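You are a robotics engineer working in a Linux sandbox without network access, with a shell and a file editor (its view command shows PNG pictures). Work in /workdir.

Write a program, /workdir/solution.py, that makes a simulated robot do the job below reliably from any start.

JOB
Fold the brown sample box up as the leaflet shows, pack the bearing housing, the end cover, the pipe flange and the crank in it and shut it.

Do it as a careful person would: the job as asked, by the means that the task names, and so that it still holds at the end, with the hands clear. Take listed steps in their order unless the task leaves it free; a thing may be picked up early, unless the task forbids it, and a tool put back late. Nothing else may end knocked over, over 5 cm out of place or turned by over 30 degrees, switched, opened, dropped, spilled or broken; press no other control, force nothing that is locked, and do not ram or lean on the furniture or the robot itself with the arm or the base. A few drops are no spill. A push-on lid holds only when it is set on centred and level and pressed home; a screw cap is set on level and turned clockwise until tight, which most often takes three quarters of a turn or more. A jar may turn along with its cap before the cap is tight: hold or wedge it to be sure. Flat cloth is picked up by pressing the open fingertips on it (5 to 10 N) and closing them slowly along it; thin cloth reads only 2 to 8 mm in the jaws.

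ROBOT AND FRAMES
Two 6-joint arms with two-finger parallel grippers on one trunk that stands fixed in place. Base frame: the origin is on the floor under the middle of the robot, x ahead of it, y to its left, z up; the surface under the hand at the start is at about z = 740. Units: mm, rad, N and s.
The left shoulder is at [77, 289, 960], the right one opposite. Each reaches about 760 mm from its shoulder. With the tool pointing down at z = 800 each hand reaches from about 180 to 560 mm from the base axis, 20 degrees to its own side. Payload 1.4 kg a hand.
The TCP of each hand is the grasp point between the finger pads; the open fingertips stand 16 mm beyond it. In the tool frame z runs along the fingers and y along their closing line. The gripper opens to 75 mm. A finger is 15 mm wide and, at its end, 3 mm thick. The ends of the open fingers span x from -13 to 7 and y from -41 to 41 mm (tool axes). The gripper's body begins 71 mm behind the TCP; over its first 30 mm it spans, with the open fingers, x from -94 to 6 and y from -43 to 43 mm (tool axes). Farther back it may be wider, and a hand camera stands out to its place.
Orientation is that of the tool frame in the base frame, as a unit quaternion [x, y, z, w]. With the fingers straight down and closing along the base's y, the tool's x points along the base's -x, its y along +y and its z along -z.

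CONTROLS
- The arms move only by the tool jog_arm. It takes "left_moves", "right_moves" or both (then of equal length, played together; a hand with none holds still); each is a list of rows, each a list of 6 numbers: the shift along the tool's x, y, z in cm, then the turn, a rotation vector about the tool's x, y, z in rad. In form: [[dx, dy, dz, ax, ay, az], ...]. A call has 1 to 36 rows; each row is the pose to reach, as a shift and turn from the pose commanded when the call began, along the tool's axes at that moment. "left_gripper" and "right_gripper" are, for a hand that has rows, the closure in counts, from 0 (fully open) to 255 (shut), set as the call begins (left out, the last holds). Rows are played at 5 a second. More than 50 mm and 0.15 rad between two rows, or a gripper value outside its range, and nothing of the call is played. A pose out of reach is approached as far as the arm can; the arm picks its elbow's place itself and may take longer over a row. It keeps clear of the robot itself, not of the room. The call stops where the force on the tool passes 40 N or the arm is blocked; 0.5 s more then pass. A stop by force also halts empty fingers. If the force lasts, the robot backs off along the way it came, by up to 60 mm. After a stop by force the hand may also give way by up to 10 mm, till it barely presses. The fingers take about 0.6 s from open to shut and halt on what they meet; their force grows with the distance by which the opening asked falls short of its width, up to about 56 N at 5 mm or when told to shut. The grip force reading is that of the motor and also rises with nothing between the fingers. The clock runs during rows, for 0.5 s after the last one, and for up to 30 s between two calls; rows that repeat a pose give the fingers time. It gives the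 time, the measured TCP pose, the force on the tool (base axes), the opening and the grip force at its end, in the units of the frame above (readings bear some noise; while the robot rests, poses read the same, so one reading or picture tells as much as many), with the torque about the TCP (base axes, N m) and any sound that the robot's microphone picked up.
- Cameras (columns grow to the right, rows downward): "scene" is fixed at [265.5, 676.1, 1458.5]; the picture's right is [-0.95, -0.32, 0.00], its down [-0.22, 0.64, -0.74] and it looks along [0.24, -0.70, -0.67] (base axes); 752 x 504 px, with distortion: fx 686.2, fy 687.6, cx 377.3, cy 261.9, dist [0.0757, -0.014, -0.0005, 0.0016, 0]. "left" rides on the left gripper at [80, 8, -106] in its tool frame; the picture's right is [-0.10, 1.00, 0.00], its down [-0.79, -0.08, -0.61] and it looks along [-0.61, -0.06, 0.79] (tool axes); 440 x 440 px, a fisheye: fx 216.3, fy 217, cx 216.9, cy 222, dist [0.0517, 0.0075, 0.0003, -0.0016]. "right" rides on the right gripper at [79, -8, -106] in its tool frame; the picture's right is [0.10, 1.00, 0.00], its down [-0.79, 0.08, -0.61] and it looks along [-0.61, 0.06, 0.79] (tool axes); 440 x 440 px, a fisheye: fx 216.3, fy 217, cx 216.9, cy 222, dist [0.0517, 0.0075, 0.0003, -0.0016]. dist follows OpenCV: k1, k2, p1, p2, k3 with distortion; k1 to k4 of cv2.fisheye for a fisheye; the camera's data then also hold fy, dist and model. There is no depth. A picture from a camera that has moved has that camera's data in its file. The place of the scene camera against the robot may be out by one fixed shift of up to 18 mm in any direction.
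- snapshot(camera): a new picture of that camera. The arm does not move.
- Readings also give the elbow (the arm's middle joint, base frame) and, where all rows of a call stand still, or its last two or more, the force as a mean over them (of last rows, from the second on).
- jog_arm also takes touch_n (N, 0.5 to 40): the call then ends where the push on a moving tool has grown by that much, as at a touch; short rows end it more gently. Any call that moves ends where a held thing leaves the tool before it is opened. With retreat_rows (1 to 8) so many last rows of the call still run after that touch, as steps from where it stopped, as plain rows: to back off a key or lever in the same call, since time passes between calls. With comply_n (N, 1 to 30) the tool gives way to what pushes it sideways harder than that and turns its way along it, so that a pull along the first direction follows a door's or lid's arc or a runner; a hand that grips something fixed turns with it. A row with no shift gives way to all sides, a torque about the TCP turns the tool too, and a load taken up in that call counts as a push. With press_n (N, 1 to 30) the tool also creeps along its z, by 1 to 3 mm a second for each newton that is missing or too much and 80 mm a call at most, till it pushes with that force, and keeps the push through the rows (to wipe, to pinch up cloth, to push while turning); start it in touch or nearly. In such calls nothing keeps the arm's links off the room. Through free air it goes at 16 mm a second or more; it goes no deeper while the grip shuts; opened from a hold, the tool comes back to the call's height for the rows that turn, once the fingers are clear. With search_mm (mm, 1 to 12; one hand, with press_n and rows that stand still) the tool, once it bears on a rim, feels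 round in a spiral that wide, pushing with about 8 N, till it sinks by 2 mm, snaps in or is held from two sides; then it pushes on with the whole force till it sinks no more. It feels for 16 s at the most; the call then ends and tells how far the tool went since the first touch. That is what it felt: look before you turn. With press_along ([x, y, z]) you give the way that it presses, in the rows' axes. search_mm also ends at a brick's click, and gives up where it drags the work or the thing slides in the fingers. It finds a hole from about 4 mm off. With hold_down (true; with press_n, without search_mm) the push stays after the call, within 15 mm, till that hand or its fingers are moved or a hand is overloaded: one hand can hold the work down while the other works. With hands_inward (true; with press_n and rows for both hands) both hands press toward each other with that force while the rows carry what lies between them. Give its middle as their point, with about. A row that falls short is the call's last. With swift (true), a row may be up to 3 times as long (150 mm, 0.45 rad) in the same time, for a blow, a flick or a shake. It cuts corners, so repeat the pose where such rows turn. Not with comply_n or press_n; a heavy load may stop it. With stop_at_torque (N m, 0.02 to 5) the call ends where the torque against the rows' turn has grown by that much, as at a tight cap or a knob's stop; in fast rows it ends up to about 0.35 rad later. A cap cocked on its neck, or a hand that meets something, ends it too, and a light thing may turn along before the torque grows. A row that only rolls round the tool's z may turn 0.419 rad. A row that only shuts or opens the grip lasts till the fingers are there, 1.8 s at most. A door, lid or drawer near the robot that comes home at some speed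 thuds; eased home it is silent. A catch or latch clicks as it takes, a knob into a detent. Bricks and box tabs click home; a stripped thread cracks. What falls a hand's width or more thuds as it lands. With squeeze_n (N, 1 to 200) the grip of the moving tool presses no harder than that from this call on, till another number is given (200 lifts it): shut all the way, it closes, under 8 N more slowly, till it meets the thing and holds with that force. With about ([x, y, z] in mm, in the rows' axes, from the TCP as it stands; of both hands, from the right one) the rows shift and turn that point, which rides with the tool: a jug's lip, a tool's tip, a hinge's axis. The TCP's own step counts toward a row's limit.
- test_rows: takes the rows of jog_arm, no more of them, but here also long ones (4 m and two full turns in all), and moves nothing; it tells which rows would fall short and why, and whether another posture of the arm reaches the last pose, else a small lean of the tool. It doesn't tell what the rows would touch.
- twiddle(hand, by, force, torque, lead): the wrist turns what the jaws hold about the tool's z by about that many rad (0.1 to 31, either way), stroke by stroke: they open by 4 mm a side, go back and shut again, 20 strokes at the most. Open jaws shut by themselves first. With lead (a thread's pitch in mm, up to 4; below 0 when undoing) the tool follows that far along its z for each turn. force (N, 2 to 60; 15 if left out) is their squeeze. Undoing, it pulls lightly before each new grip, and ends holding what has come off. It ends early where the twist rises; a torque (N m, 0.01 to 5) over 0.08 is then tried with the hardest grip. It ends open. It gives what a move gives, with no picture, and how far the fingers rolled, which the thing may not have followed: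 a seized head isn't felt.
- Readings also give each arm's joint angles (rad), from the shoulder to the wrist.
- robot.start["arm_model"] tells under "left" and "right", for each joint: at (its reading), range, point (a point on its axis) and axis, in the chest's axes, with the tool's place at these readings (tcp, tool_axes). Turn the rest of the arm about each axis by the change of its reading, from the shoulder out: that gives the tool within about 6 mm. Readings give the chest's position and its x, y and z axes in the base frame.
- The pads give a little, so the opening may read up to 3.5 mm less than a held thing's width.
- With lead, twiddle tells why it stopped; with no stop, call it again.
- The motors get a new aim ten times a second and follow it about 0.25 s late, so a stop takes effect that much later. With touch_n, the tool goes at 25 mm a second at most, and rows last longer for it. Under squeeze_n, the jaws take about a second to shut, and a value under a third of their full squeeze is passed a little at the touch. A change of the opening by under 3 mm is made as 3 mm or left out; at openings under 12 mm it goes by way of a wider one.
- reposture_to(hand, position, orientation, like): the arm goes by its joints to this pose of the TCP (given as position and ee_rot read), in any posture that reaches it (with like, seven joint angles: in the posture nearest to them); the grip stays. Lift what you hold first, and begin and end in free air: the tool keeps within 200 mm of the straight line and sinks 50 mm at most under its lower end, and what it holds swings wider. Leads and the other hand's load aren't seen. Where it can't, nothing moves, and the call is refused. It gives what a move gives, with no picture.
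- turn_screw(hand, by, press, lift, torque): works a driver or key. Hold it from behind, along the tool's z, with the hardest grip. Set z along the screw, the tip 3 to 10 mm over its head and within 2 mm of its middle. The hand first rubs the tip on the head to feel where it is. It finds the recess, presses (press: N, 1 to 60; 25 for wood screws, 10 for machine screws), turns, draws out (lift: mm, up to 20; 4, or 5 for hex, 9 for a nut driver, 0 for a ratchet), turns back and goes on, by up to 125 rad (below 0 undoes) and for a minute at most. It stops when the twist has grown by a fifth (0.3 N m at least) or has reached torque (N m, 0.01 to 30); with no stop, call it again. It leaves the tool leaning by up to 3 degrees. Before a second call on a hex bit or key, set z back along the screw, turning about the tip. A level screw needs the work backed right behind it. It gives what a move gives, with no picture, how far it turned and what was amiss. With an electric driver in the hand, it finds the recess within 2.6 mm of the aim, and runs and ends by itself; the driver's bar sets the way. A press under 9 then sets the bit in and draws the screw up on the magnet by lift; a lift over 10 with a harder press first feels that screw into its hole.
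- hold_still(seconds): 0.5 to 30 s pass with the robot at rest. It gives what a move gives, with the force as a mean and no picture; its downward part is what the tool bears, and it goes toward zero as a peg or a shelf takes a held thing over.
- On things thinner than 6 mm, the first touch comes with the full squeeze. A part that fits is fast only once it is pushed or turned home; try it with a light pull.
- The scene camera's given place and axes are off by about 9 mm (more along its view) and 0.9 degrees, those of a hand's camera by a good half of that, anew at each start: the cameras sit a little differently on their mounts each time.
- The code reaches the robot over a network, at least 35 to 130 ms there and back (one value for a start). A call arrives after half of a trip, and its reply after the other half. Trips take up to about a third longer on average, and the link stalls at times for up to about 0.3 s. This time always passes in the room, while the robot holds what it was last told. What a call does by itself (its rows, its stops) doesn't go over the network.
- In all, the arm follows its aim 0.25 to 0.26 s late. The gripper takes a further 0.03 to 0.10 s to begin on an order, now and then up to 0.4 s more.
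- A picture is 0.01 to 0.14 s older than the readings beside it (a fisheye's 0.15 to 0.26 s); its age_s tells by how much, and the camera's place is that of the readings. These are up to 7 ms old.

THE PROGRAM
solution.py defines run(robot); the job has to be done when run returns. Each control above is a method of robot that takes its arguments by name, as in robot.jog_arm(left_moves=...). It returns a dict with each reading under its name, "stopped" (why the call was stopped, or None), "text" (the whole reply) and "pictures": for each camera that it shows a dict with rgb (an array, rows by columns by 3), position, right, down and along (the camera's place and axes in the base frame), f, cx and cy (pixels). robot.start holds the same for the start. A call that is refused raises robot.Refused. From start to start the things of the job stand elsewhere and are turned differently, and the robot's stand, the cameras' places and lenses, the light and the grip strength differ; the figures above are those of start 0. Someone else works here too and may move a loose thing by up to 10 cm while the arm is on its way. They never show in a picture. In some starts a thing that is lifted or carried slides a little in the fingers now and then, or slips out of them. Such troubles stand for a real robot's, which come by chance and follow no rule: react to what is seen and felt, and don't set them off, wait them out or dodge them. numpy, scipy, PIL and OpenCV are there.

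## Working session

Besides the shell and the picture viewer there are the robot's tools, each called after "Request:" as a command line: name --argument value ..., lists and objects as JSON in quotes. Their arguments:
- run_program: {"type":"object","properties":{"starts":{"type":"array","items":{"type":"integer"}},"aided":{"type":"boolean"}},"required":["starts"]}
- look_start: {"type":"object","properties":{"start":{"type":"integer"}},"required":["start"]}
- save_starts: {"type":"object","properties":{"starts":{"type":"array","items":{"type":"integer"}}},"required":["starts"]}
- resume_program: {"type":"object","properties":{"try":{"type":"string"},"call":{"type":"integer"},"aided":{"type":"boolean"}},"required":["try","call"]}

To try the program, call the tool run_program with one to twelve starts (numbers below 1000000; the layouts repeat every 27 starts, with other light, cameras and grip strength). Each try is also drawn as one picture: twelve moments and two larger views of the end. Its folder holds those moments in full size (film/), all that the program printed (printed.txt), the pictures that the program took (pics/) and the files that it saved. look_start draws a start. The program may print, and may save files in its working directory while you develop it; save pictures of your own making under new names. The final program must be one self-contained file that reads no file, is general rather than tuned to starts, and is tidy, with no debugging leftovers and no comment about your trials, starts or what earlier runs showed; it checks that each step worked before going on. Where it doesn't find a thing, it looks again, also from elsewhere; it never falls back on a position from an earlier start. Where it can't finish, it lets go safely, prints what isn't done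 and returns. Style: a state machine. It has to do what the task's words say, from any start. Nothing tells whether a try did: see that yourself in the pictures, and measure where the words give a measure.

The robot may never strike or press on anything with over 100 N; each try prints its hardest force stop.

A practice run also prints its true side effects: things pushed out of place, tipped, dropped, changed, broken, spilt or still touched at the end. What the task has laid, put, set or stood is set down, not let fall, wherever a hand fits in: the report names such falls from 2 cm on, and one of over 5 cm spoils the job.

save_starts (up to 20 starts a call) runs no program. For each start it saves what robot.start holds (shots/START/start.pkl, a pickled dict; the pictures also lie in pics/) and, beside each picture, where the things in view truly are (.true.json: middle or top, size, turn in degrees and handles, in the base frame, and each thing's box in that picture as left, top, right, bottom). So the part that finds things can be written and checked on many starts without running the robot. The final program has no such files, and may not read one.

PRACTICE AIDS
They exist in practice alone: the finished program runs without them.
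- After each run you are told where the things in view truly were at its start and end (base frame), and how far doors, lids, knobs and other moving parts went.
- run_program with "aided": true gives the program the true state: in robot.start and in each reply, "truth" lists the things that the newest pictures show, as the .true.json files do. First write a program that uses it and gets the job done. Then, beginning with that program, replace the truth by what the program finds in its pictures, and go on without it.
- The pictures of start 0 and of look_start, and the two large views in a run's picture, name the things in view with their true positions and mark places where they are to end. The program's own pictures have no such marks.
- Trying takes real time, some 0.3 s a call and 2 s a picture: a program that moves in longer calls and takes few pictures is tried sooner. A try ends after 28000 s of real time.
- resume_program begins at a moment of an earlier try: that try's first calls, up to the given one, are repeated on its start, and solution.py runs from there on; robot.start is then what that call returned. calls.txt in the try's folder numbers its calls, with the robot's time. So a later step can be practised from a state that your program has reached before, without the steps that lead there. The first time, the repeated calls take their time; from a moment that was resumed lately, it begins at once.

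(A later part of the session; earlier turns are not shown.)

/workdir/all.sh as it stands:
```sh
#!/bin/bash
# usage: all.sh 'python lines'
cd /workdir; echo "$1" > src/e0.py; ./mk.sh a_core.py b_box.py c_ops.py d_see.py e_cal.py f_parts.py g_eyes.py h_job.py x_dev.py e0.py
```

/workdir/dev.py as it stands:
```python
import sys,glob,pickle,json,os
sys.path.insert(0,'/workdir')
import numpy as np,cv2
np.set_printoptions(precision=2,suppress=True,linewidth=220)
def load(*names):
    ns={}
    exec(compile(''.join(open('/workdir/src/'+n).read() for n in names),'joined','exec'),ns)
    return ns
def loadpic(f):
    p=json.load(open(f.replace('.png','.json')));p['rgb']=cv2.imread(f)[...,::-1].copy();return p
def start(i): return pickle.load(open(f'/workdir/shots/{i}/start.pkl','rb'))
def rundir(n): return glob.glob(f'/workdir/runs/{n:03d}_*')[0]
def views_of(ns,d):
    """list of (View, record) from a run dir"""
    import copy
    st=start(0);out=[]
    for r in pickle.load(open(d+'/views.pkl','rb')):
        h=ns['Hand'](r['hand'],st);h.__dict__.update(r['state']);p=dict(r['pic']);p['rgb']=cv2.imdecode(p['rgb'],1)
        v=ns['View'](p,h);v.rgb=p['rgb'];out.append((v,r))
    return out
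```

```bash
cd /workdir; python3 t_lid.py 075 693 740 | head -16
```

```text
694 t1192 (415 -2 90) B36 L0 W55/56 FL102 | 123 233 35 lean 20,-3 hd 7 F -1.0 0.4 -2.0 | -122 235 37 lean 20,-3 hd -7 F 2.2 0.3 -3.9
695 t1194 (414 -3 90) B36 L-0 W79/78 FL102 | 98 218 16 lean 21,-2 hd 6 F -5.2 0.0 -1.5 | -96 218 15 lean 21,-2 hd -7 F 5.0 -0.0 -0.7
696 t1196 (414 -3 90) B46 L0 W79/78 FL102 | 98 218 15 lean 21,-3 hd 8 F -5.2 -0.0 -0.7 | -96 219 14 lean 21,-3 hd -9 F 5.3 -0.1 -0.9
697 t1197 (414 -3 90) B55 L2 W79/78 FL102 | 98 218 16 lean 21,-3 hd 10 F -5.1 -0.0 -0.8 | -96 219 13 lean 20,-4 hd -10 F 4.7 -0.2 0.6
698 t1198 (414 -3 90) B64 L3 W79/78 FL102 | 97 219 16 lean 21,-4 hd 10 F -5.1 -0.1 -0.4 | -96 219 15 lean 20,-4 hd -11 F 5.2 -0.3 -0.1
699 t1199 (414 -3 90) B72 L6 W79/78 FL102 | 97 218 15 lean 20,-4 hd 11 F -4.8 -0.2 -0.6 | -97 219 14 lean 20,-3 hd -12 F 5.4 -0.5 -1.3
700 t1200 (414 -3 90) B80 L9 W78/77 FL102 | 97 216 14 lean 20,-3 hd 11 F -4.4 -0.1 -1.0 | -96 215 12 lean 20,-3 hd -12 F 4.3 -0.3 -0.7
701 t1202 (414 -3 90) B91 L9 W78/77 FL102 | 97 214 14 lean 20,-3 hd 11 F -4.7 -0.2 -0.6 | -97 215 12 lean 20,-3 hd -12 F 4.9 -0.2 -1.0
702 t1203 (414 -3 91) B91 L19 W78/77 FL102 | 97 214 14 lean 20,-3 hd 11 F -5.1 -0.3 -1.0 | -96 213 12 lean 20,-3 hd -11 F 5.2 -0.7 -1.2
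703 t1204 (414 -3 91) B91 L31 W87/85 FL102 | 95 213 15 lean 20,0 hd 1 F -6.0 -0.1 -0.2 | -95 213 13 lean 20,0 hd -2 F 6.4 -0.7 -1.2
704 t1205 (414 -3 91) B91 L42 W90/90 FL102 | 93 213 16 lean 20,1 hd -1 F -6.5 -0.3 -0.7 | -93 212 13 lean 20,1 hd 0 F 6.9 -1.0 -1.4
705 t1207 (414 -3 91) B91 L53 W91/90 FL102 | 93 213 17 lean 20,1 hd -2 F -6.5 -0.2 -0.5 | -94 212 14 lean 20,1 hd 0 F 6.7 -0.6 -1.2
706 t1208 (414 -3 91) B91 L64 W91/91 FL102 | 93 213 18 lean 20,1 hd -1 F -6.6 -0.2 -0.7 | -93 212 15 lean 20,1 hd 0 F 6.8 -0.7 -1.5
707 t1209 (415 -3 90) B91 L75 W92/93 FL102 | 93 212 18 lean 20,1 hd -1 F -6.6 -0.4 -0.7 | -92 211 17 lean 20,1 hd 1 F 6.6 -0.9 -1.0
708 t1211 (415 -3 90) B91 L75 W87/89 FL102 | 112 230 -37 lean 20,0 hd -0 F 0.5 0.1 1.5 | -113 231 -36 lean 20,1 hd -0 F -0.1 -0.3 1.0
```

```bash
cd /workdir; cp -r src src_ctx11; ./all.sh "pass"
```

```text
(no output)
```

Request:
run_program --starts '[68,71,72,73,74,75,76,77,79,80,58,61]' --aided true

```text
start 68: the program ran to its end; ended at 1400 s after 806 calls; force stops 0; side effects: none; picture: runs/076_start68/film.png
truly, at the start (base frame, mm): brown sample box middle [368.0, -121.0, 741.0], turned -108.0 degrees; bearing housing middle [354.0, 124.0, 751.0], turned 59.0 degrees; brown sample box inside top [370.0, -122.0, 743.0], turned -108.0 degrees; end cover middle [488.0, 80.0, 751.0], turned 165.0 degrees; pipe flange middle [597.0, -440.0, 752.0], turned 127.0 degrees; crank middle [278.0, -387.0, 751.0], turned 156.0 degrees; brown sample box left front ear middle [311.0, 19.0, 741.0], turned to 0.0 degrees (shut 90.0, open 0.0); brown sample box inner wall middle [233.0, -78.0, 741.0], turned to 0.0 degrees (shut 90.0, open 0.0); brown sample box wall top middle [255.0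, -85.0, 741.0], turned to 0.0 degrees (shut 90.0, open 0.0); brown sample box front wall middle [276.0, -92.0, 741.0], turned to -0.0 degrees (shut 90.0, open 0.0); brown sample box left side middle [404.0, -11.0, 741.0], turned to 0.0 degrees (shut 90.0, open 0.0); brown sample box right side middle [332.0, -232.0, 741.0], turned to 0.0 degrees (shut 90.0, open 0.0); brown sample box right front ear middle [240.0, -201.0, 741.0], turned to 0.0 degrees (shut 90.0, open 0.0); brown sample box right back ear middle [423.0, -261.0, 741.0], turned to 0.0 degrees (shut 90.0, open 0.0); brown sample box left back ear middle [495.0, -41.0, 741.0], turned to 0.0 degrees (shut 90.0, open 0.0); brown sample box back wall middle [460.0, -151.0, 741.0], turned to -0.0 degrees (shut 90.0, open 0.0)
truly, at the end (base frame, mm): brown sample box inside top [408.0, -11.0, 743.0], turned 90.0 degrees; brown sample box left side middle [409.0, -108.0, 761.0], turned to 89.3 degrees (shut 90.0, open 0.0); brown sample box left lid wing middle [407.0, -104.0, 762.0], turned to 87.1 degrees (shut 90.0, open 0.0); brown sample box right side middle [409.0, 85.0, 761.0], turned to 90.2 degrees (shut 90.0, open 0.0); brown sample box right lid wing middle [406.0, 81.0, 762.0], turned to 87.2 degrees (shut 90.0, open 0.0); brown sample box back wall middle [333.0, -12.0, 761.0], turned to 90.6 degrees (shut 90.0, open 0.0); brown sample box lid middle [405.0, -11.0, 777.0], turned to 92.3 degrees (shut 90.0, open 0.0); brown sample box wall top middle [483.0, -11.0, 781.0], turned to 80.7 degrees (shut 90.0, open 0.0); brown sample box inner wall middle [479.0, -11.0, 763.0], turned to 98.1 degrees (shut 90.0, open 0.0); brown sample box front wall middle [486.0, -11.0, 761.0], turned to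 89.3 degrees (shut 90.0, open 0.0)
truly, parts that move: brown sample box left front ear turns from 90 (shut) to 0 (open) degrees: 0 at the start, -78.7 to 147.7 on the way, 89.5 at the end; brown sample box inner wall turns from 90 (shut) to 0 (open) degrees: 0 at the start, 0 to 109 on the way, 98.1 at the end; brown sample box wall top turns from 90 (shut) to 0 (open) degrees: 0 at the start, -0.8 to 97.7 on the way, 80.7 at the end; brown sample box front wall turns from 90 (shut) to 0 (open) degrees: -0 at the start, -0.7 to 91.2 on the way, 89.3 at the end; brown sample box left side turns from 90 (shut) to 0 (open) degrees: 0 at the start, 0 to 160.6 on the way, 89.3 at the end; brown sample box right side turns from 90 (shut) to 0 (open) degrees: 0 at the start, 0 to 160.5 on the way, 90.2 at the end; brown sample box right front ear turns from 90 (shut) to 0 (open) degrees: 0 at the start, -78.4 to 145.2 on the way, 89.5 at the end; brown sample box right back ear turns from 90 (shut) to 0 (open) degrees: 0 at the start, -78.4 to 159.7 on the way, 91.7 at the end
clear: the end cover isn't in the fingers

start 71: the program ran to its end; ended at 1138 s after 679 calls; force stops 0; side effects: none; picture: runs/076_start71/film.png
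truly, at the start (base frame, mm): brown sample box middle [446.0, -44.0, 741.0], turned 68.0 degrees; bearing housing middle [418.0, 219.0, 751.0], turned 69.0 degrees; brown sample box inside top [445.0, -44.0, 743.0], turned 68.0 degrees; end cover middle [547.0, 192.0, 751.0], turned -63.0 degrees; pipe flange middle [363.0, -366.0, 752.0], turned -72.0 degrees; crank middle [261.0, -276.0, 751.0], turned -73.0 degrees; brown sample box left back ear middle [314.0, -116.0, 741.0], turned to 0.0 degrees (shut 90.0, open 0.0); brown sample box left lid wing middle [230.0, -72.0, 741.0], turned to 0.0 degrees (shut 90.0, open 0.0); brown sample box left side middle [403.0, -152.0, 741.0], turned to 0.0 degrees (shut 90.0, open 0.0); brown sample box back wall middle [357.0, -8.0, 741.0], turned to -0.0 degrees (shut 90.0, open 0.0); brown sample box lid middle [272.0, 26.0, 741.0], turned to -0.0 degrees (shut 90.0, open 0.0); brown sample box left front ear middle [493.0, -188.0, 741.0], turned to 0.0 degrees (shut 90.0, open 0.0); brown sample box lid flap middle [192.0, 58.0, 741.0], turned to 0.0 degrees (shut 90.0, open 0.0); brown sample box front wall middle [535.0, -80.0, 741.0], turned to -0.0 degrees (shut 90.0, open 0.0); brown sample box wall top middle [557.0, -89.0, 741.0], turned to -0.0 degrees (shut 90.0, open 0.0); brown sample box right back ear middle [401.0, 99.0, 741.0], turned to 0.0 degrees (shut 90.0, open 0.0)
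truly, at the end (base frame, mm): brown sample box inside top [415.0, -5.0, 743.0], turned 90.0 degrees; brown sample box left side middle [417.0, -101.0, 761.0], turned to 90.8 degrees (shut 90.0, open 0.0); brown sample box right side middle [417.0, 92.0, 761.0], turned to 89.6 degrees (shut 90.0, open 0.0); brown sample box right lid wing middle [414.0, 88.0, 762.0], turned to 87.1 degrees (shut 90.0, open 0.0); brown sample box back wall middle [340.0, -4.0, 761.0], turned to 90.5 degrees (shut 90.0, open 0.0); brown sample box lid middle [412.0, -5.0, 777.0], turned to 92.4 degrees (shut 90.0, open 0.0); brown sample box wall top middle [490.0, -5.0, 781.0], turned to 81.1 degrees (shut 90.0, open 0.0); brown sample box inner wall middle [486.0, -5.0, 762.0], turned to 97.7 degrees (shut 90.0, open 0.0); brown sample box front wall middle [494.0, -5.0, 761.0], turned to 89.3 degrees (shut 90.0, open 0.0)
truly, parts that move: brown sample box left back ear turns from 90 (shut) to 0 (open) degrees: 0 at the start, -77.9 to 146.9 on the way, 89.9 at the end; brown sample box left lid wing turns from 90 (shut) to 0 (open) degrees: 0 at the start, 0 to 93.8 on the way, 87.3 at the end; brown sample box left side turns from 90 (shut) to 0 (open) degrees: 0 at the start, 0 to 160.4 on the way, 90.8 at the end; brown sample box back wall turns from 90 (shut) to 0 (open) degrees: -0 at the start, -0.2 to 90.7 on the way, 90.5 at the end; brown sample box lid turns from 90 (shut) to 0 (open) degrees: -0 at the start, -0.6 to 92.4 on the way, 92.4 at the end; brown sample box left front ear turns from 90 (shut) to 0 (open) degrees: 0 at the start, -77.9 to 159.7 on the way, 89.5 at the end; brown sample box lid flap turns from 90 (shut) to 0 (open) degrees: 0 at the start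, 0 to 172 on the way, 102.1 at the end; brown sample box front wall turns from 90 (shut) to 0 (open) degrees: -0 at the start, -0.9 to 91.6 on the way, 89.3 at the end

start 72: the program ran to its end; ended at 1143 s after 670 calls; force stops 0; side effects: none; picture: runs/076_start72/film.png
truly, at the start (base frame, mm): brown sample box middle [402.0, 18.0, 741.0], turned -117.0 degrees; bearing housing middle [307.0, 214.0, 751.0], turned -41.0 degrees; brown sample box inside top [404.0, 17.0, 743.0], turned -117.0 degrees; end cover middle [432.0, 205.0, 751.0], turned -115.0 degrees; pipe flange middle [426.0, -309.0, 752.0], turned 89.0 degrees; crank middle [392.0, -198.0, 751.0], turned 109.0 degrees; brown sample box wall top middle [296.0, 73.0, 741.0], turned to 0.0 degrees (shut 90.0, open 0.0); brown sample box front wall middle [317.0, 63.0, 741.0], turned to -0.0 degrees (shut 90.0, open 0.0); brown sample box inner wall middle [276.0, 83.0, 741.0], turned to 0.0 degrees (shut 90.0, open 0.0); brown sample box left front ear middle [369.0, 166.0, 741.0], turned to 0.0 degrees (shut 90.0, open 0.0); brown sample box right side middle [349.0, -85.0, 741.0], turned to 0.0 degrees (shut 90.0, open 0.0); brown sample box right front ear middle [262.0, -40.0, 741.0], turned to 0.0 degrees (shut 90.0, open 0.0); brown sample box left side middle [456.0, 121.0, 741.0], turned to 0.0 degrees (shut 90.0, open 0.0); brown sample box right back ear middle [434.0, -128.0, 741.0], turned to 0.0 degrees (shut 90.0, open 0.0); brown sample box back wall middle [488.0, -26.0, 741.0], turned to -0.0 degrees (shut 90.0, open 0.0); brown sample box left back ear middle [540.0, 77.0, 741.0], turned to 0.0 degrees (shut 90.0, open 0.0)
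truly, at the end (base frame, mm): brown sample box inside top [405.0, 2.0, 743.0], turned 89.0 degrees; brown sample box left side middle [405.0, -95.0, 761.0], turned to 90.6 degrees (shut 90.0, open 0.0); brown sample box right side middle [407.0, 98.0, 761.0], turned to 90.4 degrees (shut 90.0, open 0.0); brown sample box right lid wing middle [404.0, 94.0, 762.0], turned to 87.2 degrees (shut 90.0, open 0.0); brown sample box back wall middle [330.0, 2.0, 761.0], turned to 90.6 degrees (shut 90.0, open 0.0); brown sample box lid middle [402.0, 2.0, 777.0], turned to 92.3 degrees (shut 90.0, open 0.0); brown sample box wall top middle [480.0, 1.0, 781.0], turned to 80.7 degrees (shut 90.0, open 0.0); brown sample box inner wall middle [476.0, 1.0, 762.0], turned to 98.1 degrees (shut 90.0, open 0.0); brown sample box front wall middle [483.0, 1.0, 761.0], turned to 89.3 degrees (shut 90.0, open 0.0)
truly, parts that move: brown sample box wall top turns from 90 (shut) to 0 (open) degrees: 0 at the start, -0.9 to 97.8 on the way, 80.7 at the end; brown sample box front wall turns from 90 (shut) to 0 (open) degrees: -0 at the start, -0.7 to 91.2 on the way, 89.3 at the end; brown sample box inner wall turns from 90 (shut) to 0 (open) degrees: 0 at the start, 0 to 109.1 on the way, 98.1 at the end; brown sample box left front ear turns from 90 (shut) to 0 (open) degrees: 0 at the start, -78.9 to 149 on the way, 89.5 at the end; brown sample box right side turns from 90 (shut) to 0 (open) degrees: 0 at the start, 0 to 160.4 on the way, 90.4 at the end; brown sample box right front ear turns from 90 (shut) to 0 (open) degrees: 0 at the start, -78.3 to 150.9 on the way, 89.5 at the end; brown sample box left side turns from 90 (shut) to 0 (open) degrees: 0 at the start,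 0 to 160.8 on the way, 90.6 at the end; brown sample box right back ear turns from 90 (shut) to 0 (open) degrees: 0 at the start, -78.2 to 156.2 on the way, 90.1 at the end

start 73: the program ran to its end; ended at 1011 s after 506 calls; force stops 0; side effects: none; picture: runs/076_start73/film.png
truly, at the start (base frame, mm): brown sample box middle [493.0, 70.0, 741.0], turned 107.0 degrees; bearing housing middle [381.0, 284.0, 751.0], turned 63.0 degrees; brown sample box inside top [491.0, 69.0, 743.0], turned 107.0 degrees; end cover middle [469.0, 319.0, 751.0], turned 131.0 degrees; pipe flange middle [379.0, -179.0, 752.0], turned 53.0 degrees; crank middle [350.0, -295.0, 751.0], turned 82.0 degrees; brown sample box left lid wing middle [344.0, -89.0, 741.0], turned to 0.0 degrees (shut 90.0, open 0.0); brown sample box lid middle [314.0, 14.0, 741.0], turned to 0.0 degrees (shut 90.0, open 0.0); brown sample box lid flap middle [232.0, -12.0, 741.0], turned to -0.0 degrees (shut 90.0, open 0.0); brown sample box left back ear middle [437.0, -69.0, 741.0], turned to 0.0 degrees (shut 90.0, open 0.0); brown sample box right back ear middle [367.0, 152.0, 741.0], turned to 0.0 degrees (shut 90.0, open 0.0); brown sample box right lid wing middle [280.0, 115.0, 741.0], turned to 0.0 degrees (shut 90.0, open 0.0); brown sample box back wall middle [401.0, 41.0, 741.0], turned to -0.0 degrees (shut 90.0, open 0.0); brown sample box right side middle [458.0, 181.0, 741.0], turned to 0.0 degrees (shut 90.0, open 0.0); brown sample box left side middle [528.0, -41.0, 741.0], turned to 0.0 degrees (shut 90.0, open 0.0); brown sample box right front ear middle [551.0, 210.0, 741.0], turned to 0.0 degrees (shut 90.0, open 0.0)
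truly, at the end (base frame, mm): brown sample box middle [423.0, 4.0, 741.0], turned 91.0 degrees; bearing housing middle [378.0, 387.0, 751.0], turned 108.0 degrees; brown sample box inside top [421.0, 4.0, 743.0], turned 91.0 degrees; end cover middle [480.0, 391.0, 751.0], turned 131.0 degrees; pipe flange middle [384.0, -407.0, 752.0], turned 95.0 degrees; crank middle [484.0, -387.0, 751.0], turned 1.0 degrees; brown sample box left lid wing middle [235.0, -106.0, 741.0], turned to 0.1 degrees (shut 90.0, open 0.0); brown sample box right lid wing middle [231.0, 107.0, 742.0], turned to 0.1 degrees (shut 90.0, open 0.0); brown sample box right back ear middle [343.0, 83.0, 766.0], turned to 77.3 degrees (shut 90.0, open 0.0); brown sample box left back ear middle [346.0, -74.0, 762.0], turned to 78.5 degrees (shut 90.0, open 0.0); brown sample box right side middle [421.0, 105.0, 761.0], turned to 75.0 degrees (shut 90.0, open 0.0); brown sample box left side middle [425.0, -94.0, 761.0], turned to 86.0 degrees (shut 90.0, open 0.0); brown sample box right front ear middle [494.0, 83.0, 767.0], turned to 92.0 degrees (shut 90.0, open 0.0); brown sample box left front ear middle [499.0, -69.0, 763.0], turned to 85.3 degrees (shut 90.0, open 0.0); brown sample box back wall middle [326.0, 2.0, 742.0], turned to 0.1 degrees (shut 90.0, open 0.0); brown sample box lid middle [236.0, 0.0, 741.0], turned to -0.2 degrees (shut 90.0, open 0.0)
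truly, parts that move: brown sample box left lid wing turns from 90 (shut) to 0 (open) degrees: 0 at the start, 0 to 0.1 on the way, 0.1 at the end; brown sample box lid turns from 90 (shut) to 0 (open) degrees: 0 at the start, -0.4 to 0.1 on the way, -0.2 at the end; brown sample box lid flap turns from 90 (shut) to 0 (open) degrees: -0 at the start, -0 to -0 on the way, 0 at the end; brown sample box left back ear turns from 90 (shut) to 0 (open) degrees: 0 at the start, -78.3 to 133.2 on the way, 78.5 at the end; brown sample box right back ear turns from 90 (shut) to 0 (open) degrees: 0 at the start, -13.9 to 134.6 on the way, 77.3 at the end; brown sample box right lid wing turns from 90 (shut) to 0 (open) degrees: 0 at the start, 0 to 0.2 on the way, 0.1 at the end; brown sample box back wall turns from 90 (shut) to 0 (open) degrees: -0 at the start, -0.1 to 0.8 on the way, 0.1 at the end; brown sample box right side turns from 90 (shut) to 0 (open) degrees: 0 at the start, 0 to 140.9 on the way, 75 at the end
clear: stopped in row 3 (right hand): the held thing left the tool; the commanded pose is now the measured one
Not done: tucking the ears in, rolling the front wall in, creasing the flap, creasing the wings, raising the back wall, packing the parts, shutting the lid

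start 74: the program ran to its end; ended at 1156 s after 679 calls; force stops 0; side effects: none; picture: runs/076_start74/film.png
truly, at the start (base frame, mm): brown sample box middle [368.0, 31.0, 741.0], turned -109.0 degrees; bearing housing middle [400.0, 444.0, 751.0], turned -66.0 degrees; brown sample box inside top [370.0, 30.0, 743.0], turned -109.0 degrees; end cover middle [363.0, 265.0, 751.0], turned -45.0 degrees; pipe flange middle [350.0, -287.0, 752.0], turned 80.0 degrees; crank middle [337.0, -190.0, 751.0], turned -83.0 degrees; brown sample box right front ear middle [239.0, -47.0, 741.0], turned to 0.0 degrees (shut 90.0, open 0.0); brown sample box right side middle [331.0, -79.0, 741.0], turned to 0.0 degrees (shut 90.0, open 0.0); brown sample box front wall middle [277.0, 62.0, 741.0], turned to -0.0 degrees (shut 90.0, open 0.0); brown sample box wall top middle [255.0, 69.0, 741.0], turned to 0.0 degrees (shut 90.0, open 0.0); brown sample box inner wall middle [234.0, 76.0, 741.0], turned to 0.0 degrees (shut 90.0, open 0.0); brown sample box right back ear middle [421.0, -110.0, 741.0], turned to 0.0 degrees (shut 90.0, open 0.0); brown sample box left front ear middle [314.0, 172.0, 741.0], turned to 0.0 degrees (shut 90.0, open 0.0); brown sample box back wall middle [459.0, 0.0, 741.0], turned to -0.0 degrees (shut 90.0, open 0.0); brown sample box left side middle [406.0, 141.0, 741.0], turned to 0.0 degrees (shut 90.0, open 0.0); brown sample box right lid wing middle [513.0, -132.0, 741.0], turned to 0.0 degrees (shut 90.0, open 0.0)
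truly, at the end (base frame, mm): brown sample box middle [405.0, 7.0, 741.0], turned 90.0 degrees; brown sample box inside top [403.0, 7.0, 743.0], turned 90.0 degrees; brown sample box right side middle [405.0, 103.0, 761.0], turned to 91.0 degrees (shut 90.0, open 0.0); brown sample box right lid wing middle [402.0, 100.0, 762.0], turned to 87.3 degrees (shut 90.0, open 0.0); brown sample box left side middle [405.0, -89.0, 761.0], turned to 91.3 degrees (shut 90.0, open 0.0); brown sample box back wall middle [329.0, 7.0, 761.0], turned to 90.5 degrees (shut 90.0, open 0.0); brown sample box lid middle [400.0, 7.0, 777.0], turned to 92.4 degrees (shut 90.0, open 0.0); brown sample box wall top middle [478.0, 7.0, 781.0], turned to 80.6 degrees (shut 90.0, open 0.0); brown sample box inner wall middle [475.0, 7.0, 763.0], turned to 98.2 degrees (shut 90.0, open 0.0); brown sample box front wall middle [482.0, 7.0, 761.0], turned to 89.3 degrees (shut 90.0, open 0.0)
truly, parts that move: brown sample box right front ear turns from 90 (shut) to 0 (open) degrees: 0 at the start, -77.7 to 155.2 on the way, 89.5 at the end; brown sample box right side turns from 90 (shut) to 0 (open) degrees: 0 at the start, 0 to 160.3 on the way, 91 at the end; brown sample box front wall turns from 90 (shut) to 0 (open) degrees: -0 at the start, -0.7 to 91.4 on the way, 89.3 at the end; brown sample box wall top turns from 90 (shut) to 0 (open) degrees: 0 at the start, -1 to 98.3 on the way, 80.6 at the end; brown sample box inner wall turns from 90 (shut) to 0 (open) degrees: 0 at the start, 0 to 108.1 on the way, 98.2 at the end; brown sample box right back ear turns from 90 (shut) to 0 (open) degrees: 0 at the start, -77.6 to 159.7 on the way, 91.8 at the end; brown sample box left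 front ear turns from 90 (shut) to 0 (open) degrees: 0 at the start, -77.8 to 155.3 on the way, 89.5 at the end; brown sample box back wall turns from 90 (shut) to 0 (open) degrees: -0 at the start, -0.3 to 90.7 on the way, 90.5 at the end
pack: stopped in row 3 (left hand): the held thing left the tool; the commanded pose is now the measured one

start 75: the program ran to its end; ended at 1306 s after 722 calls; force stops 0; side effects: none; picture: runs/076_start75/film.png
truly, at the start (base frame, mm): brown sample box middle [527.0, -146.0, 741.0], turned 122.0 degrees; bearing housing middle [401.0, 129.0, 751.0], turned 118.0 degrees; brown sample box inside top [525.0, -147.0, 743.0], turned 122.0 degrees; end cover middle [587.0, 265.0, 751.0], turned 166.0 degrees; pipe flange middle [469.0, -418.0, 752.0], turned -66.0 degrees; crank middle [598.0, -340.0, 751.0], turned -16.0 degrees; brown sample box lid middle [367.0, -244.0, 741.0], turned to 0.0 degrees (shut 90.0, open 0.0); brown sample box right lid wing middle [309.0, -154.0, 741.0], turned to 0.0 degrees (shut 90.0, open 0.0); brown sample box lid flap middle [293.0, -289.0, 741.0], turned to 0.0 degrees (shut 90.0, open 0.0); brown sample box back wall middle [445.0, -196.0, 741.0], turned to -0.0 degrees (shut 90.0, open 0.0); brown sample box right back ear middle [385.0, -97.0, 741.0], turned to 0.0 degrees (shut 90.0, open 0.0); brown sample box left lid wing middle [421.0, -336.0, 741.0], turned to 0.0 degrees (shut 90.0, open 0.0); brown sample box left back ear middle [506.0, -295.0, 741.0], turned to 0.0 degrees (shut 90.0, open 0.0); brown sample box right side middle [466.0, -47.0, 741.0], turned to 0.0 degrees (shut 90.0, open 0.0); brown sample box left side middle [588.0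, -245.0, 741.0], turned to 0.0 degrees (shut 90.0, open 0.0); brown sample box front wall middle [609.0, -96.0, 741.0], turned to -0.0 degrees (shut 90.0, open 0.0)
truly, at the end (base frame, mm): brown sample box inside top [421.0, -8.0, 743.0], turned 91.0 degrees; brown sample box left side middle [425.0, -105.0, 761.0], turned to 90.7 degrees (shut 90.0, open 0.0); brown sample box right side middle [421.0, 88.0, 761.0], turned to 89.7 degrees (shut 90.0, open 0.0); brown sample box right lid wing middle [418.0, 84.0, 762.0], turned to 87.1 degrees (shut 90.0, open 0.0); brown sample box back wall middle [346.0, -10.0, 761.0], turned to 90.6 degrees (shut 90.0, open 0.0); brown sample box lid middle [418.0, -8.0, 777.0], turned to 92.4 degrees (shut 90.0, open 0.0); brown sample box wall top middle [496.0, -7.0, 781.0], turned to 80.5 degrees (shut 90.0, open 0.0); brown sample box inner wall middle [492.0, -7.0, 763.0], turned to 98.3 degrees (shut 90.0, open 0.0); brown sample box front wall middle [500.0, -7.0, 761.0], turned to 89.3 degrees (shut 90.0, open 0.0)
truly, parts that move: brown sample box lid turns from 90 (shut) to 0 (open) degrees: 0 at the start, -0.6 to 92.4 on the way, 92.4 at the end; brown sample box right lid wing turns from 90 (shut) to 0 (open) degrees: 0 at the start, 0 to 93.7 on the way, 87.1 at the end; brown sample box lid flap turns from 90 (shut) to 0 (open) degrees: 0 at the start, 0 to 172 on the way, 102.2 at the end; brown sample box back wall turns from 90 (shut) to 0 (open) degrees: -0 at the start, -0.4 to 90.7 on the way, 90.6 at the end; brown sample box right back ear turns from 90 (shut) to 0 (open) degrees: 0 at the start, -77.5 to 140.1 on the way, 89.9 at the end; brown sample box left lid wing turns from 90 (shut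) to 0 (open) degrees: 0 at the start, 0 to 96.4 on the way, 87.3 at the end; brown sample box left back ear turns from 90 (shut) to 0 (open) degrees: 0 at the start, -78 to 146.4 on the way, 89.9 at the end; brown sample box right side turns from 90 (shut) to 0 (open) degrees: 0 at the start, 0 to 160.2 on the way, 89.7 at the end

start 76: the program ran to its end; ended at 1218 s after 686 calls; force stops 0; side effects: none; picture: runs/076_start76/film.png
truly, at the start (base frame, mm): brown sample box middle [431.0, 56.0, 741.0], turned -108.0 degrees; bearing housing middle [539.0, 367.0, 751.0], turned -101.0 degrees; brown sample box inside top [432.0, 55.0, 743.0], turned -108.0 degrees; end cover middle [563.0, 268.0, 751.0], turned 31.0 degrees; pipe flange middle [408.0, -223.0, 752.0], turned 100.0 degrees; crank middle [574.0, -220.0, 751.0], turned 112.0 degrees; brown sample box left front ear middle [374.0, 196.0, 741.0], turned to 0.0 degrees (shut 90.0, open 0.0); brown sample box left side middle [467.0, 166.0, 741.0], turned to 0.0 degrees (shut 90.0, open 0.0); brown sample box wall top middle [317.0, 93.0, 741.0], turned to 0.0 degrees (shut 90.0, open 0.0); brown sample box front wall middle [339.0, 85.0, 741.0], turned to -0.0 degrees (shut 90.0, open 0.0); brown sample box inner wall middle [296.0, 100.0, 741.0], turned to 0.0 degrees (shut 90.0, open 0.0); brown sample box left back ear middle [557.0, 136.0, 741.0], turned to 0.0 degrees (shut 90.0, open 0.0); brown sample box right front ear middle [302.0, -24.0, 741.0], turned to 0.0 degrees (shut 90.0, open 0.0); brown sample box back wall middle [522.0, 26.0, 741.0], turned to -0.0 degrees (shut 90.0, open 0.0); brown sample box right side middle [394.0, -55.0, 741.0], turned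 to 0.0 degrees (shut 90.0, open 0.0); brown sample box left lid wing middle [644.0, 98.0, 741.0], turned to 0.0 degrees (shut 90.0, open 0.0)
truly, at the end (base frame, mm): brown sample box inside top [418.0, -1.0, 743.0], turned 90.0 degrees; brown sample box left side middle [420.0, -97.0, 761.0], turned to 91.4 degrees (shut 90.0, open 0.0); brown sample box right side middle [420.0, 95.0, 761.0], turned to 89.3 degrees (shut 90.0, open 0.0); brown sample box right lid wing middle [417.0, 91.0, 762.0], turned to 87.1 degrees (shut 90.0, open 0.0); brown sample box back wall middle [343.0, -1.0, 761.0], turned to 90.6 degrees (shut 90.0, open 0.0); brown sample box lid middle [415.0, -1.0, 777.0], turned to 92.3 degrees (shut 90.0, open 0.0); brown sample box wall top middle [493.0, -1.0, 781.0], turned to 80.8 degrees (shut 90.0, open 0.0); brown sample box lid flap middle [482.0, -1.0, 758.0], turned to 102.3 degrees (shut 90.0, open 0.0); brown sample box inner wall middle [489.0, -1.0, 762.0], turned to 98.0 degrees (shut 90.0, open 0.0); brown sample box front wall middle [497.0, -1.0, 761.0], turned to 89.3 degrees (shut 90.0, open 0.0)
truly, parts that move: brown sample box left front ear turns from 90 (shut) to 0 (open) degrees: 0 at the start, -78.2 to 156.6 on the way, 89.5 at the end; brown sample box left side turns from 90 (shut) to 0 (open) degrees: 0 at the start, 0 to 160.4 on the way, 91.4 at the end; brown sample box wall top turns from 90 (shut) to 0 (open) degrees: 0 at the start, -1.2 to 98.3 on the way, 80.8 at the end; brown sample box front wall turns from 90 (shut) to 0 (open) degrees: -0 at the start, -0.7 to 91.5 on the way, 89.3 at the end; brown sample box inner wall turns from 90 (shut) to 0 (open) degrees: 0 at the start, 0 to 109.4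 on the way, 98 at the end; brown sample box left back ear turns from 90 (shut) to 0 (open) degrees: 0 at the start, -78.1 to 153.3 on the way, 89.9 at the end; brown sample box right front ear turns from 90 (shut) to 0 (open) degrees: 0 at the start, -78.9 to 153.2 on the way, 89.5 at the end; brown sample box back wall turns from 90 (shut) to 0 (open) degrees: -0 at the start, -0.5 to 90.7 on the way, 90.6 at the end

start 77: the program ran to its end; ended at 1113 s after 652 calls; force stops 0; side effects: none; picture: runs/076_start77/film.png
truly, at the start (base frame, mm): brown sample box middle [334.0, -22.0, 741.0], turned -91.0 degrees; bearing housing middle [300.0, 261.0, 751.0], turned -20.0 degrees; brown sample box inside top [336.0, -22.0, 743.0], turned -91.0 degrees; end cover middle [441.0, 185.0, 751.0], turned 140.0 degrees; pipe flange middle [388.0, -258.0, 752.0], turned -59.0 degrees; crank middle [497.0, -321.0, 751.0], turned -59.0 degrees; brown sample box right side middle [332.0, -138.0, 741.0], turned to 0.0 degrees (shut 90.0, open 0.0); brown sample box right back ear middle [428.0, -139.0, 741.0], turned to 0.0 degrees (shut 90.0, open 0.0); brown sample box right front ear middle [235.0, -136.0, 741.0], turned to 0.0 degrees (shut 90.0, open 0.0); brown sample box left front ear middle [238.0, 95.0, 741.0], turned to 0.0 degrees (shut 90.0, open 0.0); brown sample box left side middle [335.0, 94.0, 741.0], turned to 0.0 degrees (shut 90.0, open 0.0); brown sample box back wall middle [430.0, -23.0, 741.0], turned to -0.0 degrees (shut 90.0, open 0.0); brown sample box right lid wing middle [522.0, -131.0, 741.0], turned to 0.0 degrees (shut 90.0, open 0.0); brown sample box front wall middle [238.0, -21.0, 741.0], turned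 to -0.0 degrees (shut 90.0, open 0.0); brown sample box wall top middle [215.0, -20.0, 741.0], turned to 0.0 degrees (shut 90.0, open 0.0); brown sample box inner wall middle [192.0, -20.0, 741.0], turned to 0.0 degrees (shut 90.0, open 0.0)
truly, at the end (base frame, mm): brown sample box inside top [417.0, 1.0, 743.0], turned 91.0 degrees; brown sample box right side middle [417.0, 97.0, 761.0], turned to 89.9 degrees (shut 90.0, open 0.0); brown sample box right lid wing middle [414.0, 94.0, 762.0], turned to 87.2 degrees (shut 90.0, open 0.0); brown sample box left side middle [421.0, -95.0, 761.0], turned to 90.7 degrees (shut 90.0, open 0.0); brown sample box back wall middle [343.0, -1.0, 761.0], turned to 90.6 degrees (shut 90.0, open 0.0); brown sample box lid middle [415.0, 1.0, 777.0], turned to 92.3 degrees (shut 90.0, open 0.0); brown sample box wall top middle [493.0, 2.0, 781.0], turned to 81.0 degrees (shut 90.0, open 0.0); brown sample box inner wall middle [489.0, 2.0, 762.0], turned to 97.8 degrees (shut 90.0, open 0.0); brown sample box front wall middle [496.0, 2.0, 761.0], turned to 89.3 degrees (shut 90.0, open 0.0)
truly, parts that move: brown sample box right side turns from 90 (shut) to 0 (open) degrees: 0 at the start, 0 to 160.5 on the way, 89.9 at the end; brown sample box right back ear turns from 90 (shut) to 0 (open) degrees: 0 at the start, -78.5 to 156.8 on the way, 90.1 at the end; brown sample box right front ear turns from 90 (shut) to 0 (open) degrees: 0 at the start, -78.6 to 151.7 on the way, 89.5 at the end; brown sample box left front ear turns from 90 (shut) to 0 (open) degrees: 0 at the start, -78.9 to 154.4 on the way, 89.5 at the end; brown sample box left side turns from 90 (shut) to 0 (open) degrees: 0 at the start, 0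 to 160.6 on the way, 90.7 at the end; brown sample box back wall turns from 90 (shut) to 0 (open) degrees: -0 at the start, -0.5 to 90.7 on the way, 90.6 at the end; brown sample box right lid wing turns from 90 (shut) to 0 (open) degrees: 0 at the start, 0 to 103.8 on the way, 87.2 at the end; brown sample box front wall turns from 90 (shut) to 0 (open) degrees: -0 at the start, -0.7 to 91.5 on the way, 89.3 at the end

start 79: the program ran to its end; ended at 1203 s after 698 calls; force stops 0; side effects: none; picture: runs/076_start79/film.png
truly, at the start (base frame, mm): brown sample box middle [359.0, 62.0, 741.0], turned -77.0 degrees; bearing housing middle [333.0, 283.0, 751.0], turned 58.0 degrees; brown sample box inside top [360.0, 62.0, 743.0], turned -77.0 degrees; end cover middle [379.0, 364.0, 751.0], turned -147.0 degrees; pipe flange middle [500.0, -123.0, 752.0], turned -165.0 degrees; crank middle [309.0, -141.0, 751.0], turned -23.0 degrees; brown sample box left side middle [332.0, 175.0, 741.0], turned to 0.0 degrees (shut 90.0, open 0.0); brown sample box left front ear middle [237.0, 153.0, 741.0], turned to 0.0 degrees (shut 90.0, open 0.0); brown sample box right front ear middle [290.0, -73.0, 741.0], turned to 0.0 degrees (shut 90.0, open 0.0); brown sample box front wall middle [265.0, 40.0, 741.0], turned to -0.0 degrees (shut 90.0, open 0.0); brown sample box wall top middle [243.0, 35.0, 741.0], turned to -0.0 degrees (shut 90.0, open 0.0); brown sample box left back ear middle [425.0, 197.0, 741.0], turned to 0.0 degrees (shut 90.0, open 0.0); brown sample box inner wall middle [221.0, 30.0, 741.0], turned to 0.0 degrees (shut 90.0, open 0.0); brown sample box right side middle [385.0, -51.0, 741.0], turned to 0.0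 degrees (shut 90.0, open 0.0); brown sample box left lid wing middle [519.0, 209.0, 741.0], turned to 0.0 degrees (shut 90.0, open 0.0); brown sample box back wall middle [452.0, 84.0, 741.0], turned to -0.0 degrees (shut 90.0, open 0.0)
truly, at the end (base frame, mm): brown sample box inside top [420.0, -1.0, 743.0], turned 89.0 degrees; brown sample box left side middle [420.0, -98.0, 761.0], turned to 89.5 degrees (shut 90.0, open 0.0); brown sample box left lid wing middle [418.0, -94.0, 762.0], turned to 87.1 degrees (shut 90.0, open 0.0); brown sample box right side middle [423.0, 95.0, 761.0], turned to 90.9 degrees (shut 90.0, open 0.0); brown sample box right lid wing middle [420.0, 92.0, 762.0], turned to 87.3 degrees (shut 90.0, open 0.0); brown sample box back wall middle [345.0, 0.0, 761.0], turned to 90.6 degrees (shut 90.0, open 0.0); brown sample box lid middle [417.0, -1.0, 777.0], turned to 92.3 degrees (shut 90.0, open 0.0); brown sample box wall top middle [495.0, -2.0, 781.0], turned to 80.8 degrees (shut 90.0, open 0.0); brown sample box inner wall middle [491.0, -2.0, 762.0], turned to 98.0 degrees (shut 90.0, open 0.0); brown sample box front wall middle [498.0, -2.0, 761.0], turned to 89.3 degrees (shut 90.0, open 0.0)
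truly, parts that move: brown sample box left side turns from 90 (shut) to 0 (open) degrees: 0 at the start, 0 to 160.3 on the way, 89.5 at the end; brown sample box left front ear turns from 90 (shut) to 0 (open) degrees: 0 at the start, -77.9 to 147.1 on the way, 89.5 at the end; brown sample box right front ear turns from 90 (shut) to 0 (open) degrees: 0 at the start, -78.6 to 144.9 on the way, 89.5 at the end; brown sample box front wall turns from 90 (shut) to 0 (open) degrees: -0 at the start, -0.8 to 91.1 on the way, 89.3 at the end; brown sample box wall top turns from 90 (shut) to 0 (open) degrees: -0 at the start, -1 to 97.6 on the way, 80.8 at the end; brown sample box left back ear turns from 90 (shut) to 0 (open) degrees: 0 at the start, -77.8 to 160.5 on the way, 92.3 at the end; brown sample box inner wall turns from 90 (shut) to 0 (open) degrees: 0 at the start, 0 to 109.3 on the way, 98 at the end; brown sample box right side turns from 90 (shut) to 0 (open) degrees: 0 at the start, 0 to 160.5 on the way, 90.9 at the end

start 80: the program ran to its end; ended at 1101 s after 638 calls; force stops 0; side effects: none; picture: runs/076_start80/film.png
truly, at the start (base frame, mm): brown sample box middle [412.0, -19.0, 741.0], turned -68.0 degrees; bearing housing middle [304.0, 283.0, 751.0], turned -23.0 degrees; brown sample box inside top [413.0, -18.0, 743.0], turned -68.0 degrees; end cover middle [240.0, 164.0, 751.0], turned -10.0 degrees; pipe flange middle [532.0, -262.0, 752.0], turned -23.0 degrees; crank middle [315.0, -392.0, 751.0], turned -53.0 degrees; brown sample box left front ear middle [278.0, 52.0, 741.0], turned to 0.0 degrees (shut 90.0, open 0.0); brown sample box right front ear middle [365.0, -163.0, 741.0], turned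 to 0.0 degrees (shut 90.0, open 0.0); brown sample box inner wall middle [281.0, -72.0, 741.0], turned to 0.0 degrees (shut 90.0, open 0.0); brown sample box wall top middle [301.0, -64.0, 741.0], turned to 0.0 degrees (shut 90.0, open 0.0); brown sample box front wall middle [322.0, -55.0, 741.0], turned to -0.0 degrees (shut 90.0, open 0.0); brown sample box left side middle [368.0, 89.0, 741.0], turned to 0.0 degrees (shut 90.0, open 0.0); brown sample box right side middle [455.0, -127.0, 741.0], turned to 0.0 degrees (shut 90.0, open 0.0); brown sample box left back ear middle [456.0, 124.0, 741.0], turned to 0.0 degrees (shut 90.0, open 0.0); brown sample box right back ear middle [544.0, -90.0, 741.0], turned to 0.0 degrees (shut 90.0, open 0.0); brown sample box back wall middle [501.0, 17.0, 741.0], turned to -0.0 degrees (shut 90.0, open 0.0)
truly, at the end (base frame, mm): brown sample box inside top [407.0, 4.0, 743.0], turned 89.0 degrees; brown sample box right side middle [410.0, 100.0, 761.0], turned to 91.5 degrees (shut 90.0, open 0.0); brown sample box right lid wing middle [407.0, 97.0, 762.0], turned to 87.4 degrees (shut 90.0, open 0.0); brown sample box left side middle [407.0, -92.0, 761.0], turned to 91.1 degrees (shut 90.0, open 0.0); brown sample box back wall middle [332.0, 5.0, 761.0], turned to 90.6 degrees (shut 90.0, open 0.0); brown sample box lid middle [404.0, 4.0, 777.0], turned to 92.3 degrees (shut 90.0, open 0.0); brown sample box wall top middle [482.0, 3.0, 781.0], turned to 81.0 degrees (shut 90.0, open 0.0); brown sample box inner wall middle [478.0, 3.0, 762.0], turned to 97.8 degrees (shut 90.0, open 0.0); brown sample box front wall middle [485.0, 3.0, 761.0], turned to 89.3 degrees (shut 90.0, open 0.0)
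truly, parts that move: brown sample box left front ear turns from 90 (shut) to 0 (open) degrees: 0 at the start, -77.4 to 151.9 on the way, 89.5 at the end; brown sample box right front ear turns from 90 (shut) to 0 (open) degrees: 0 at the start, -78.9 to 154.3 on the way, 89.5 at the end; brown sample box inner wall turns from 90 (shut) to 0 (open) degrees: 0 at the start, 0 to 109.5 on the way, 97.8 at the end; brown sample box wall top turns from 90 (shut) to 0 (open) degrees: 0 at the start, -0.9 to 98.1 on the way, 81 at the end; brown sample box front wall turns from 90 (shut) to 0 (open) degrees: -0 at the start, -0.8 to 91.3 on the way, 89.3 at the end; brown sample box left side turns from 90 (shut) to 0 (open) degrees: 0 at the start, 0 to 160.2 on the way, 91.1 at the end; brown sample box right side turns from 90 (shut) to 0 (open) degrees: 0 at the start, 0 to 160.9 on the way, 91.5 at the end; brown sample box left back ear turns from 90 (shut) to 0 (open) degrees: 0 at the start, -77.4 to 157.8 on the way, 90.8 at the end

start 58: the program ran to its end; ended at 1429 s after 820 calls; force stops 0; side effects: none; picture: runs/076_start58/film.png
truly, at the start (base frame, mm): brown sample box middle [488.0, -46.0, 741.0], turned -24.0 degrees; bearing housing middle [601.0, 327.0, 751.0], turned 164.0 degrees; brown sample box inside top [489.0, -44.0, 743.0], turned -24.0 degrees; end cover middle [389.0, 234.0, 751.0], turned -32.0 degrees; pipe flange middle [494.0, -272.0, 752.0], turned 156.0 degrees; crank middle [348.0, -251.0, 751.0], turned 153.0 degrees; brown sample box inner wall middle [430.0, -174.0, 741.0], turned to 0.0 degrees (shut 90.0, open 0.0); brown sample box wall top middle [439.0, -154.0, 741.0], turned to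 0.0 degrees (shut 90.0, open 0.0); brown sample box left front ear middle [342.0, -86.0, 741.0], turned to 0.0 degrees (shut 90.0, open 0.0); brown sample box left back ear middle [423.0, 89.0, 741.0], turned to 0.0 degrees (shut 90.0, open 0.0); brown sample box left lid wing middle [470.0, 171.0, 741.0], turned to 0.0 degrees (shut 90.0, open 0.0); brown sample box front wall middle [448.0, -133.0, 741.0], turned to -0.0 degrees (shut 90.0, open 0.0); brown sample box left side middle [383.0, 3.0, 741.0], turned to 0.0 degrees (shut 90.0, open 0.0); brown sample box right front ear middle [553.0, -182.0, 741.0], turned to 0.0 degrees (shut 90.0, open 0.0); brown sample box lid middle [566.0, 125.0, 741.0], turned to 0.0 degrees (shut 90.0, open 0.0); brown sample box back wall middle [528.0, 42.0, 741.0], turned to -0.0 degrees (shut 90.0, open 0.0)
truly, at the end (base frame, mm): brown sample box inside top [425.0, -6.0, 743.0], turned 90.0 degrees; brown sample box left side middle [427.0, -102.0, 761.0], turned to 91.3 degrees (shut 90.0, open 0.0); brown sample box right side middle [427.0, 90.0, 761.0], turned to 90.2 degrees (shut 90.0, open 0.0); brown sample box right lid wing middle [424.0, 87.0, 762.0], turned to 87.2 degrees (shut 90.0, open 0.0); brown sample box back wall middle [351.0, -6.0, 761.0], turned to 90.6 degrees (shut 90.0, open 0.0); brown sample box lid middle [423.0, -6.0, 777.0], turned to 92.3 degrees (shut 90.0, open 0.0); brown sample box wall top middle [501.0, -6.0, 781.0], turned to 80.6 degrees (shut 90.0, open 0.0); brown sample box inner wall middle [497.0, -6.0, 763.0], turned to 98.2 degrees (shut 90.0, open 0.0); brown sample box front wall middle [504.0, -6.0, 761.0], turned to 89.3 degrees (shut 90.0, open 0.0)
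truly, parts that move: brown sample box inner wall turns from 90 (shut) to 0 (open) degrees: 0 at the start, 0 to 109.2 on the way, 98.2 at the end; brown sample box wall top turns from 90 (shut) to 0 (open) degrees: 0 at the start, -1.2 to 98.1 on the way, 80.6 at the end; brown sample box left front ear turns from 90 (shut) to 0 (open) degrees: 0 at the start, -76.2 to 154.8 on the way, 89.5 at the end; brown sample box left back ear turns from 90 (shut) to 0 (open) degrees: 0 at the start, -76.2 to 152.9 on the way, 89.9 at the end; brown sample box left lid wing turns from 90 (shut) to 0 (open) degrees: 0 at the start, 0 to 100.1 on the way, 87.4 at the end; brown sample box front wall turns from 90 (shut) to 0 (open) degrees: -0 at the start, -0.7 to 91.6 on the way, 89.3 at the end; brown sample box left side turns from 90 (shut) to 0 (open) degrees: 0 at the start, 0 to 159.9 on the way, 91.3 at the end; brown sample box right front ear turns from 90 (shut) to 0 (open) degrees: 0 at the start, -78.3 to 145.8 on the way, 89.5 at the end
clear: the end cover isn't in the fingers

start 61: the program ran to its end; ended at 1377 s after 812 calls; force stops 0; side effects: none; picture: runs/076_start61/film.png
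truly, at the start (base frame, mm): brown sample box middle [342.0, -35.0, 741.0], turned -104.0 degrees; bearing housing middle [593.0, 227.0, 751.0], turned 125.0 degrees; brown sample box inside top [344.0, -35.0, 743.0], turned -104.0 degrees; end cover middle [269.0, 206.0, 751.0], turned 107.0 degrees; pipe flange middle [220.0, -342.0, 752.0], turned 50.0 degrees; crank middle [363.0, -294.0, 751.0], turned 55.0 degrees; brown sample box right side middle [314.0, -147.0, 741.0], turned to 0.0 degrees (shut 90.0, open 0.0); brown sample box right back ear middle [407.0, -170.0, 741.0], turned to 0.0 degrees (shut 90.0, open 0.0); brown sample box left front ear middle [275.0, 101.0, 741.0], turned to 0.0 degrees (shut 90.0, open 0.0); brown sample box right front ear middle [220.0, -124.0, 741.0], turned to 0.0 degrees (shut 90.0, open 0.0); brown sample box front wall middle [249.0, -11.0, 741.0], turned to -0.0 degrees (shut 90.0, open 0.0); brown sample box left side middle [370.0, 78.0, 741.0], turned to 0.0 degrees (shut 90.0, open 0.0); brown sample box wall top middle [226.0, -6.0, 741.0], turned to 0.0 degrees (shut 90.0, open 0.0); brown sample box inner wall middle [205.0, 0.0, 741.0], turned to 0.0 degrees (shut 90.0, open 0.0); brown sample box right lid wing middle [501.0, -184.0, 741.0], turned to 0.0 degrees (shut 90.0, open 0.0); brown sample box back wall middle [436.0, -58.0, 741.0], turned to -0.0 degrees (shut 90.0, open 0.0)
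truly, at the end (base frame, mm): brown sample box inside top [410.0, -7.0, 743.0], turned 89.0 degrees; brown sample box left side middle [411.0, -103.0, 761.0], turned to 89.9 degrees (shut 90.0, open 0.0); brown sample box right side middle [414.0, 90.0, 761.0], turned to 90.0 degrees (shut 90.0, open 0.0); brown sample box right lid wing middle [411.0, 86.0, 762.0], turned to 87.2 degrees (shut 90.0, open 0.0); brown sample box back wall middle [336.0, -5.0, 761.0], turned to 90.7 degrees (shut 90.0, open 0.0); brown sample box lid middle [408.0, -7.0, 777.0], turned to 92.3 degrees (shut 90.0, open 0.0); brown sample box wall top middle [486.0, -8.0, 781.0], turned to 80.7 degrees (shut 90.0, open 0.0); brown sample box inner wall middle [482.0, -8.0, 762.0], turned to 98.1 degrees (shut 90.0, open 0.0); brown sample box front wall middle [489.0, -8.0, 761.0], turned to 89.3 degrees (shut 90.0, open 0.0)
truly, parts that move: brown sample box right side turns from 90 (shut) to 0 (open) degrees: 0 at the start, 0 to 160.5 on the way, 90 at the end; brown sample box right back ear turns from 90 (shut) to 0 (open) degrees: 0 at the start, -78.3 to 164.5 on the way, 94.1 at the end; brown sample box left front ear turns from 90 (shut) to 0 (open) degrees: 0 at the start, -77.1 to 141.6 on the way, 89.5 at the end; brown sample box right front ear turns from 90 (shut) to 0 (open) degrees: 0 at the start, -78.3 to 149.3 on the way, 89.5 at the end; brown sample box front wall turns from 90 (shut) to 0 (open) degrees: -0 at the start, -0.8 to 90.9 on the way, 89.3 at the end; brown sample box left side turns from 90 (shut) to 0 (open) degrees: 0 at the start, 0 to 160.1 on the way, 89.9 at the end; brown sample box wall top turns from 90 (shut) to 0 (open) degrees: 0 at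 the start, -1 to 97.6 on the way, 80.7 at the end; brown sample box inner wall turns from 90 (shut) to 0 (open) degrees: 0 at the start, 0 to 105.3 on the way, 98.1 at the end
survey: the views of the blank disagree
clear: stopped in row 8 (left hand): the held thing left the tool; the commanded pose is now the measured one
back: the right hand can't get to [555. -68. 808.]
back: the right hand can't get to [554. -68. 808.]
pack: the pipe flange isn't in the fingers
pack: stopped in row 3 (right hand): the held thing left the tool; the commanded pose is now the measured one
```

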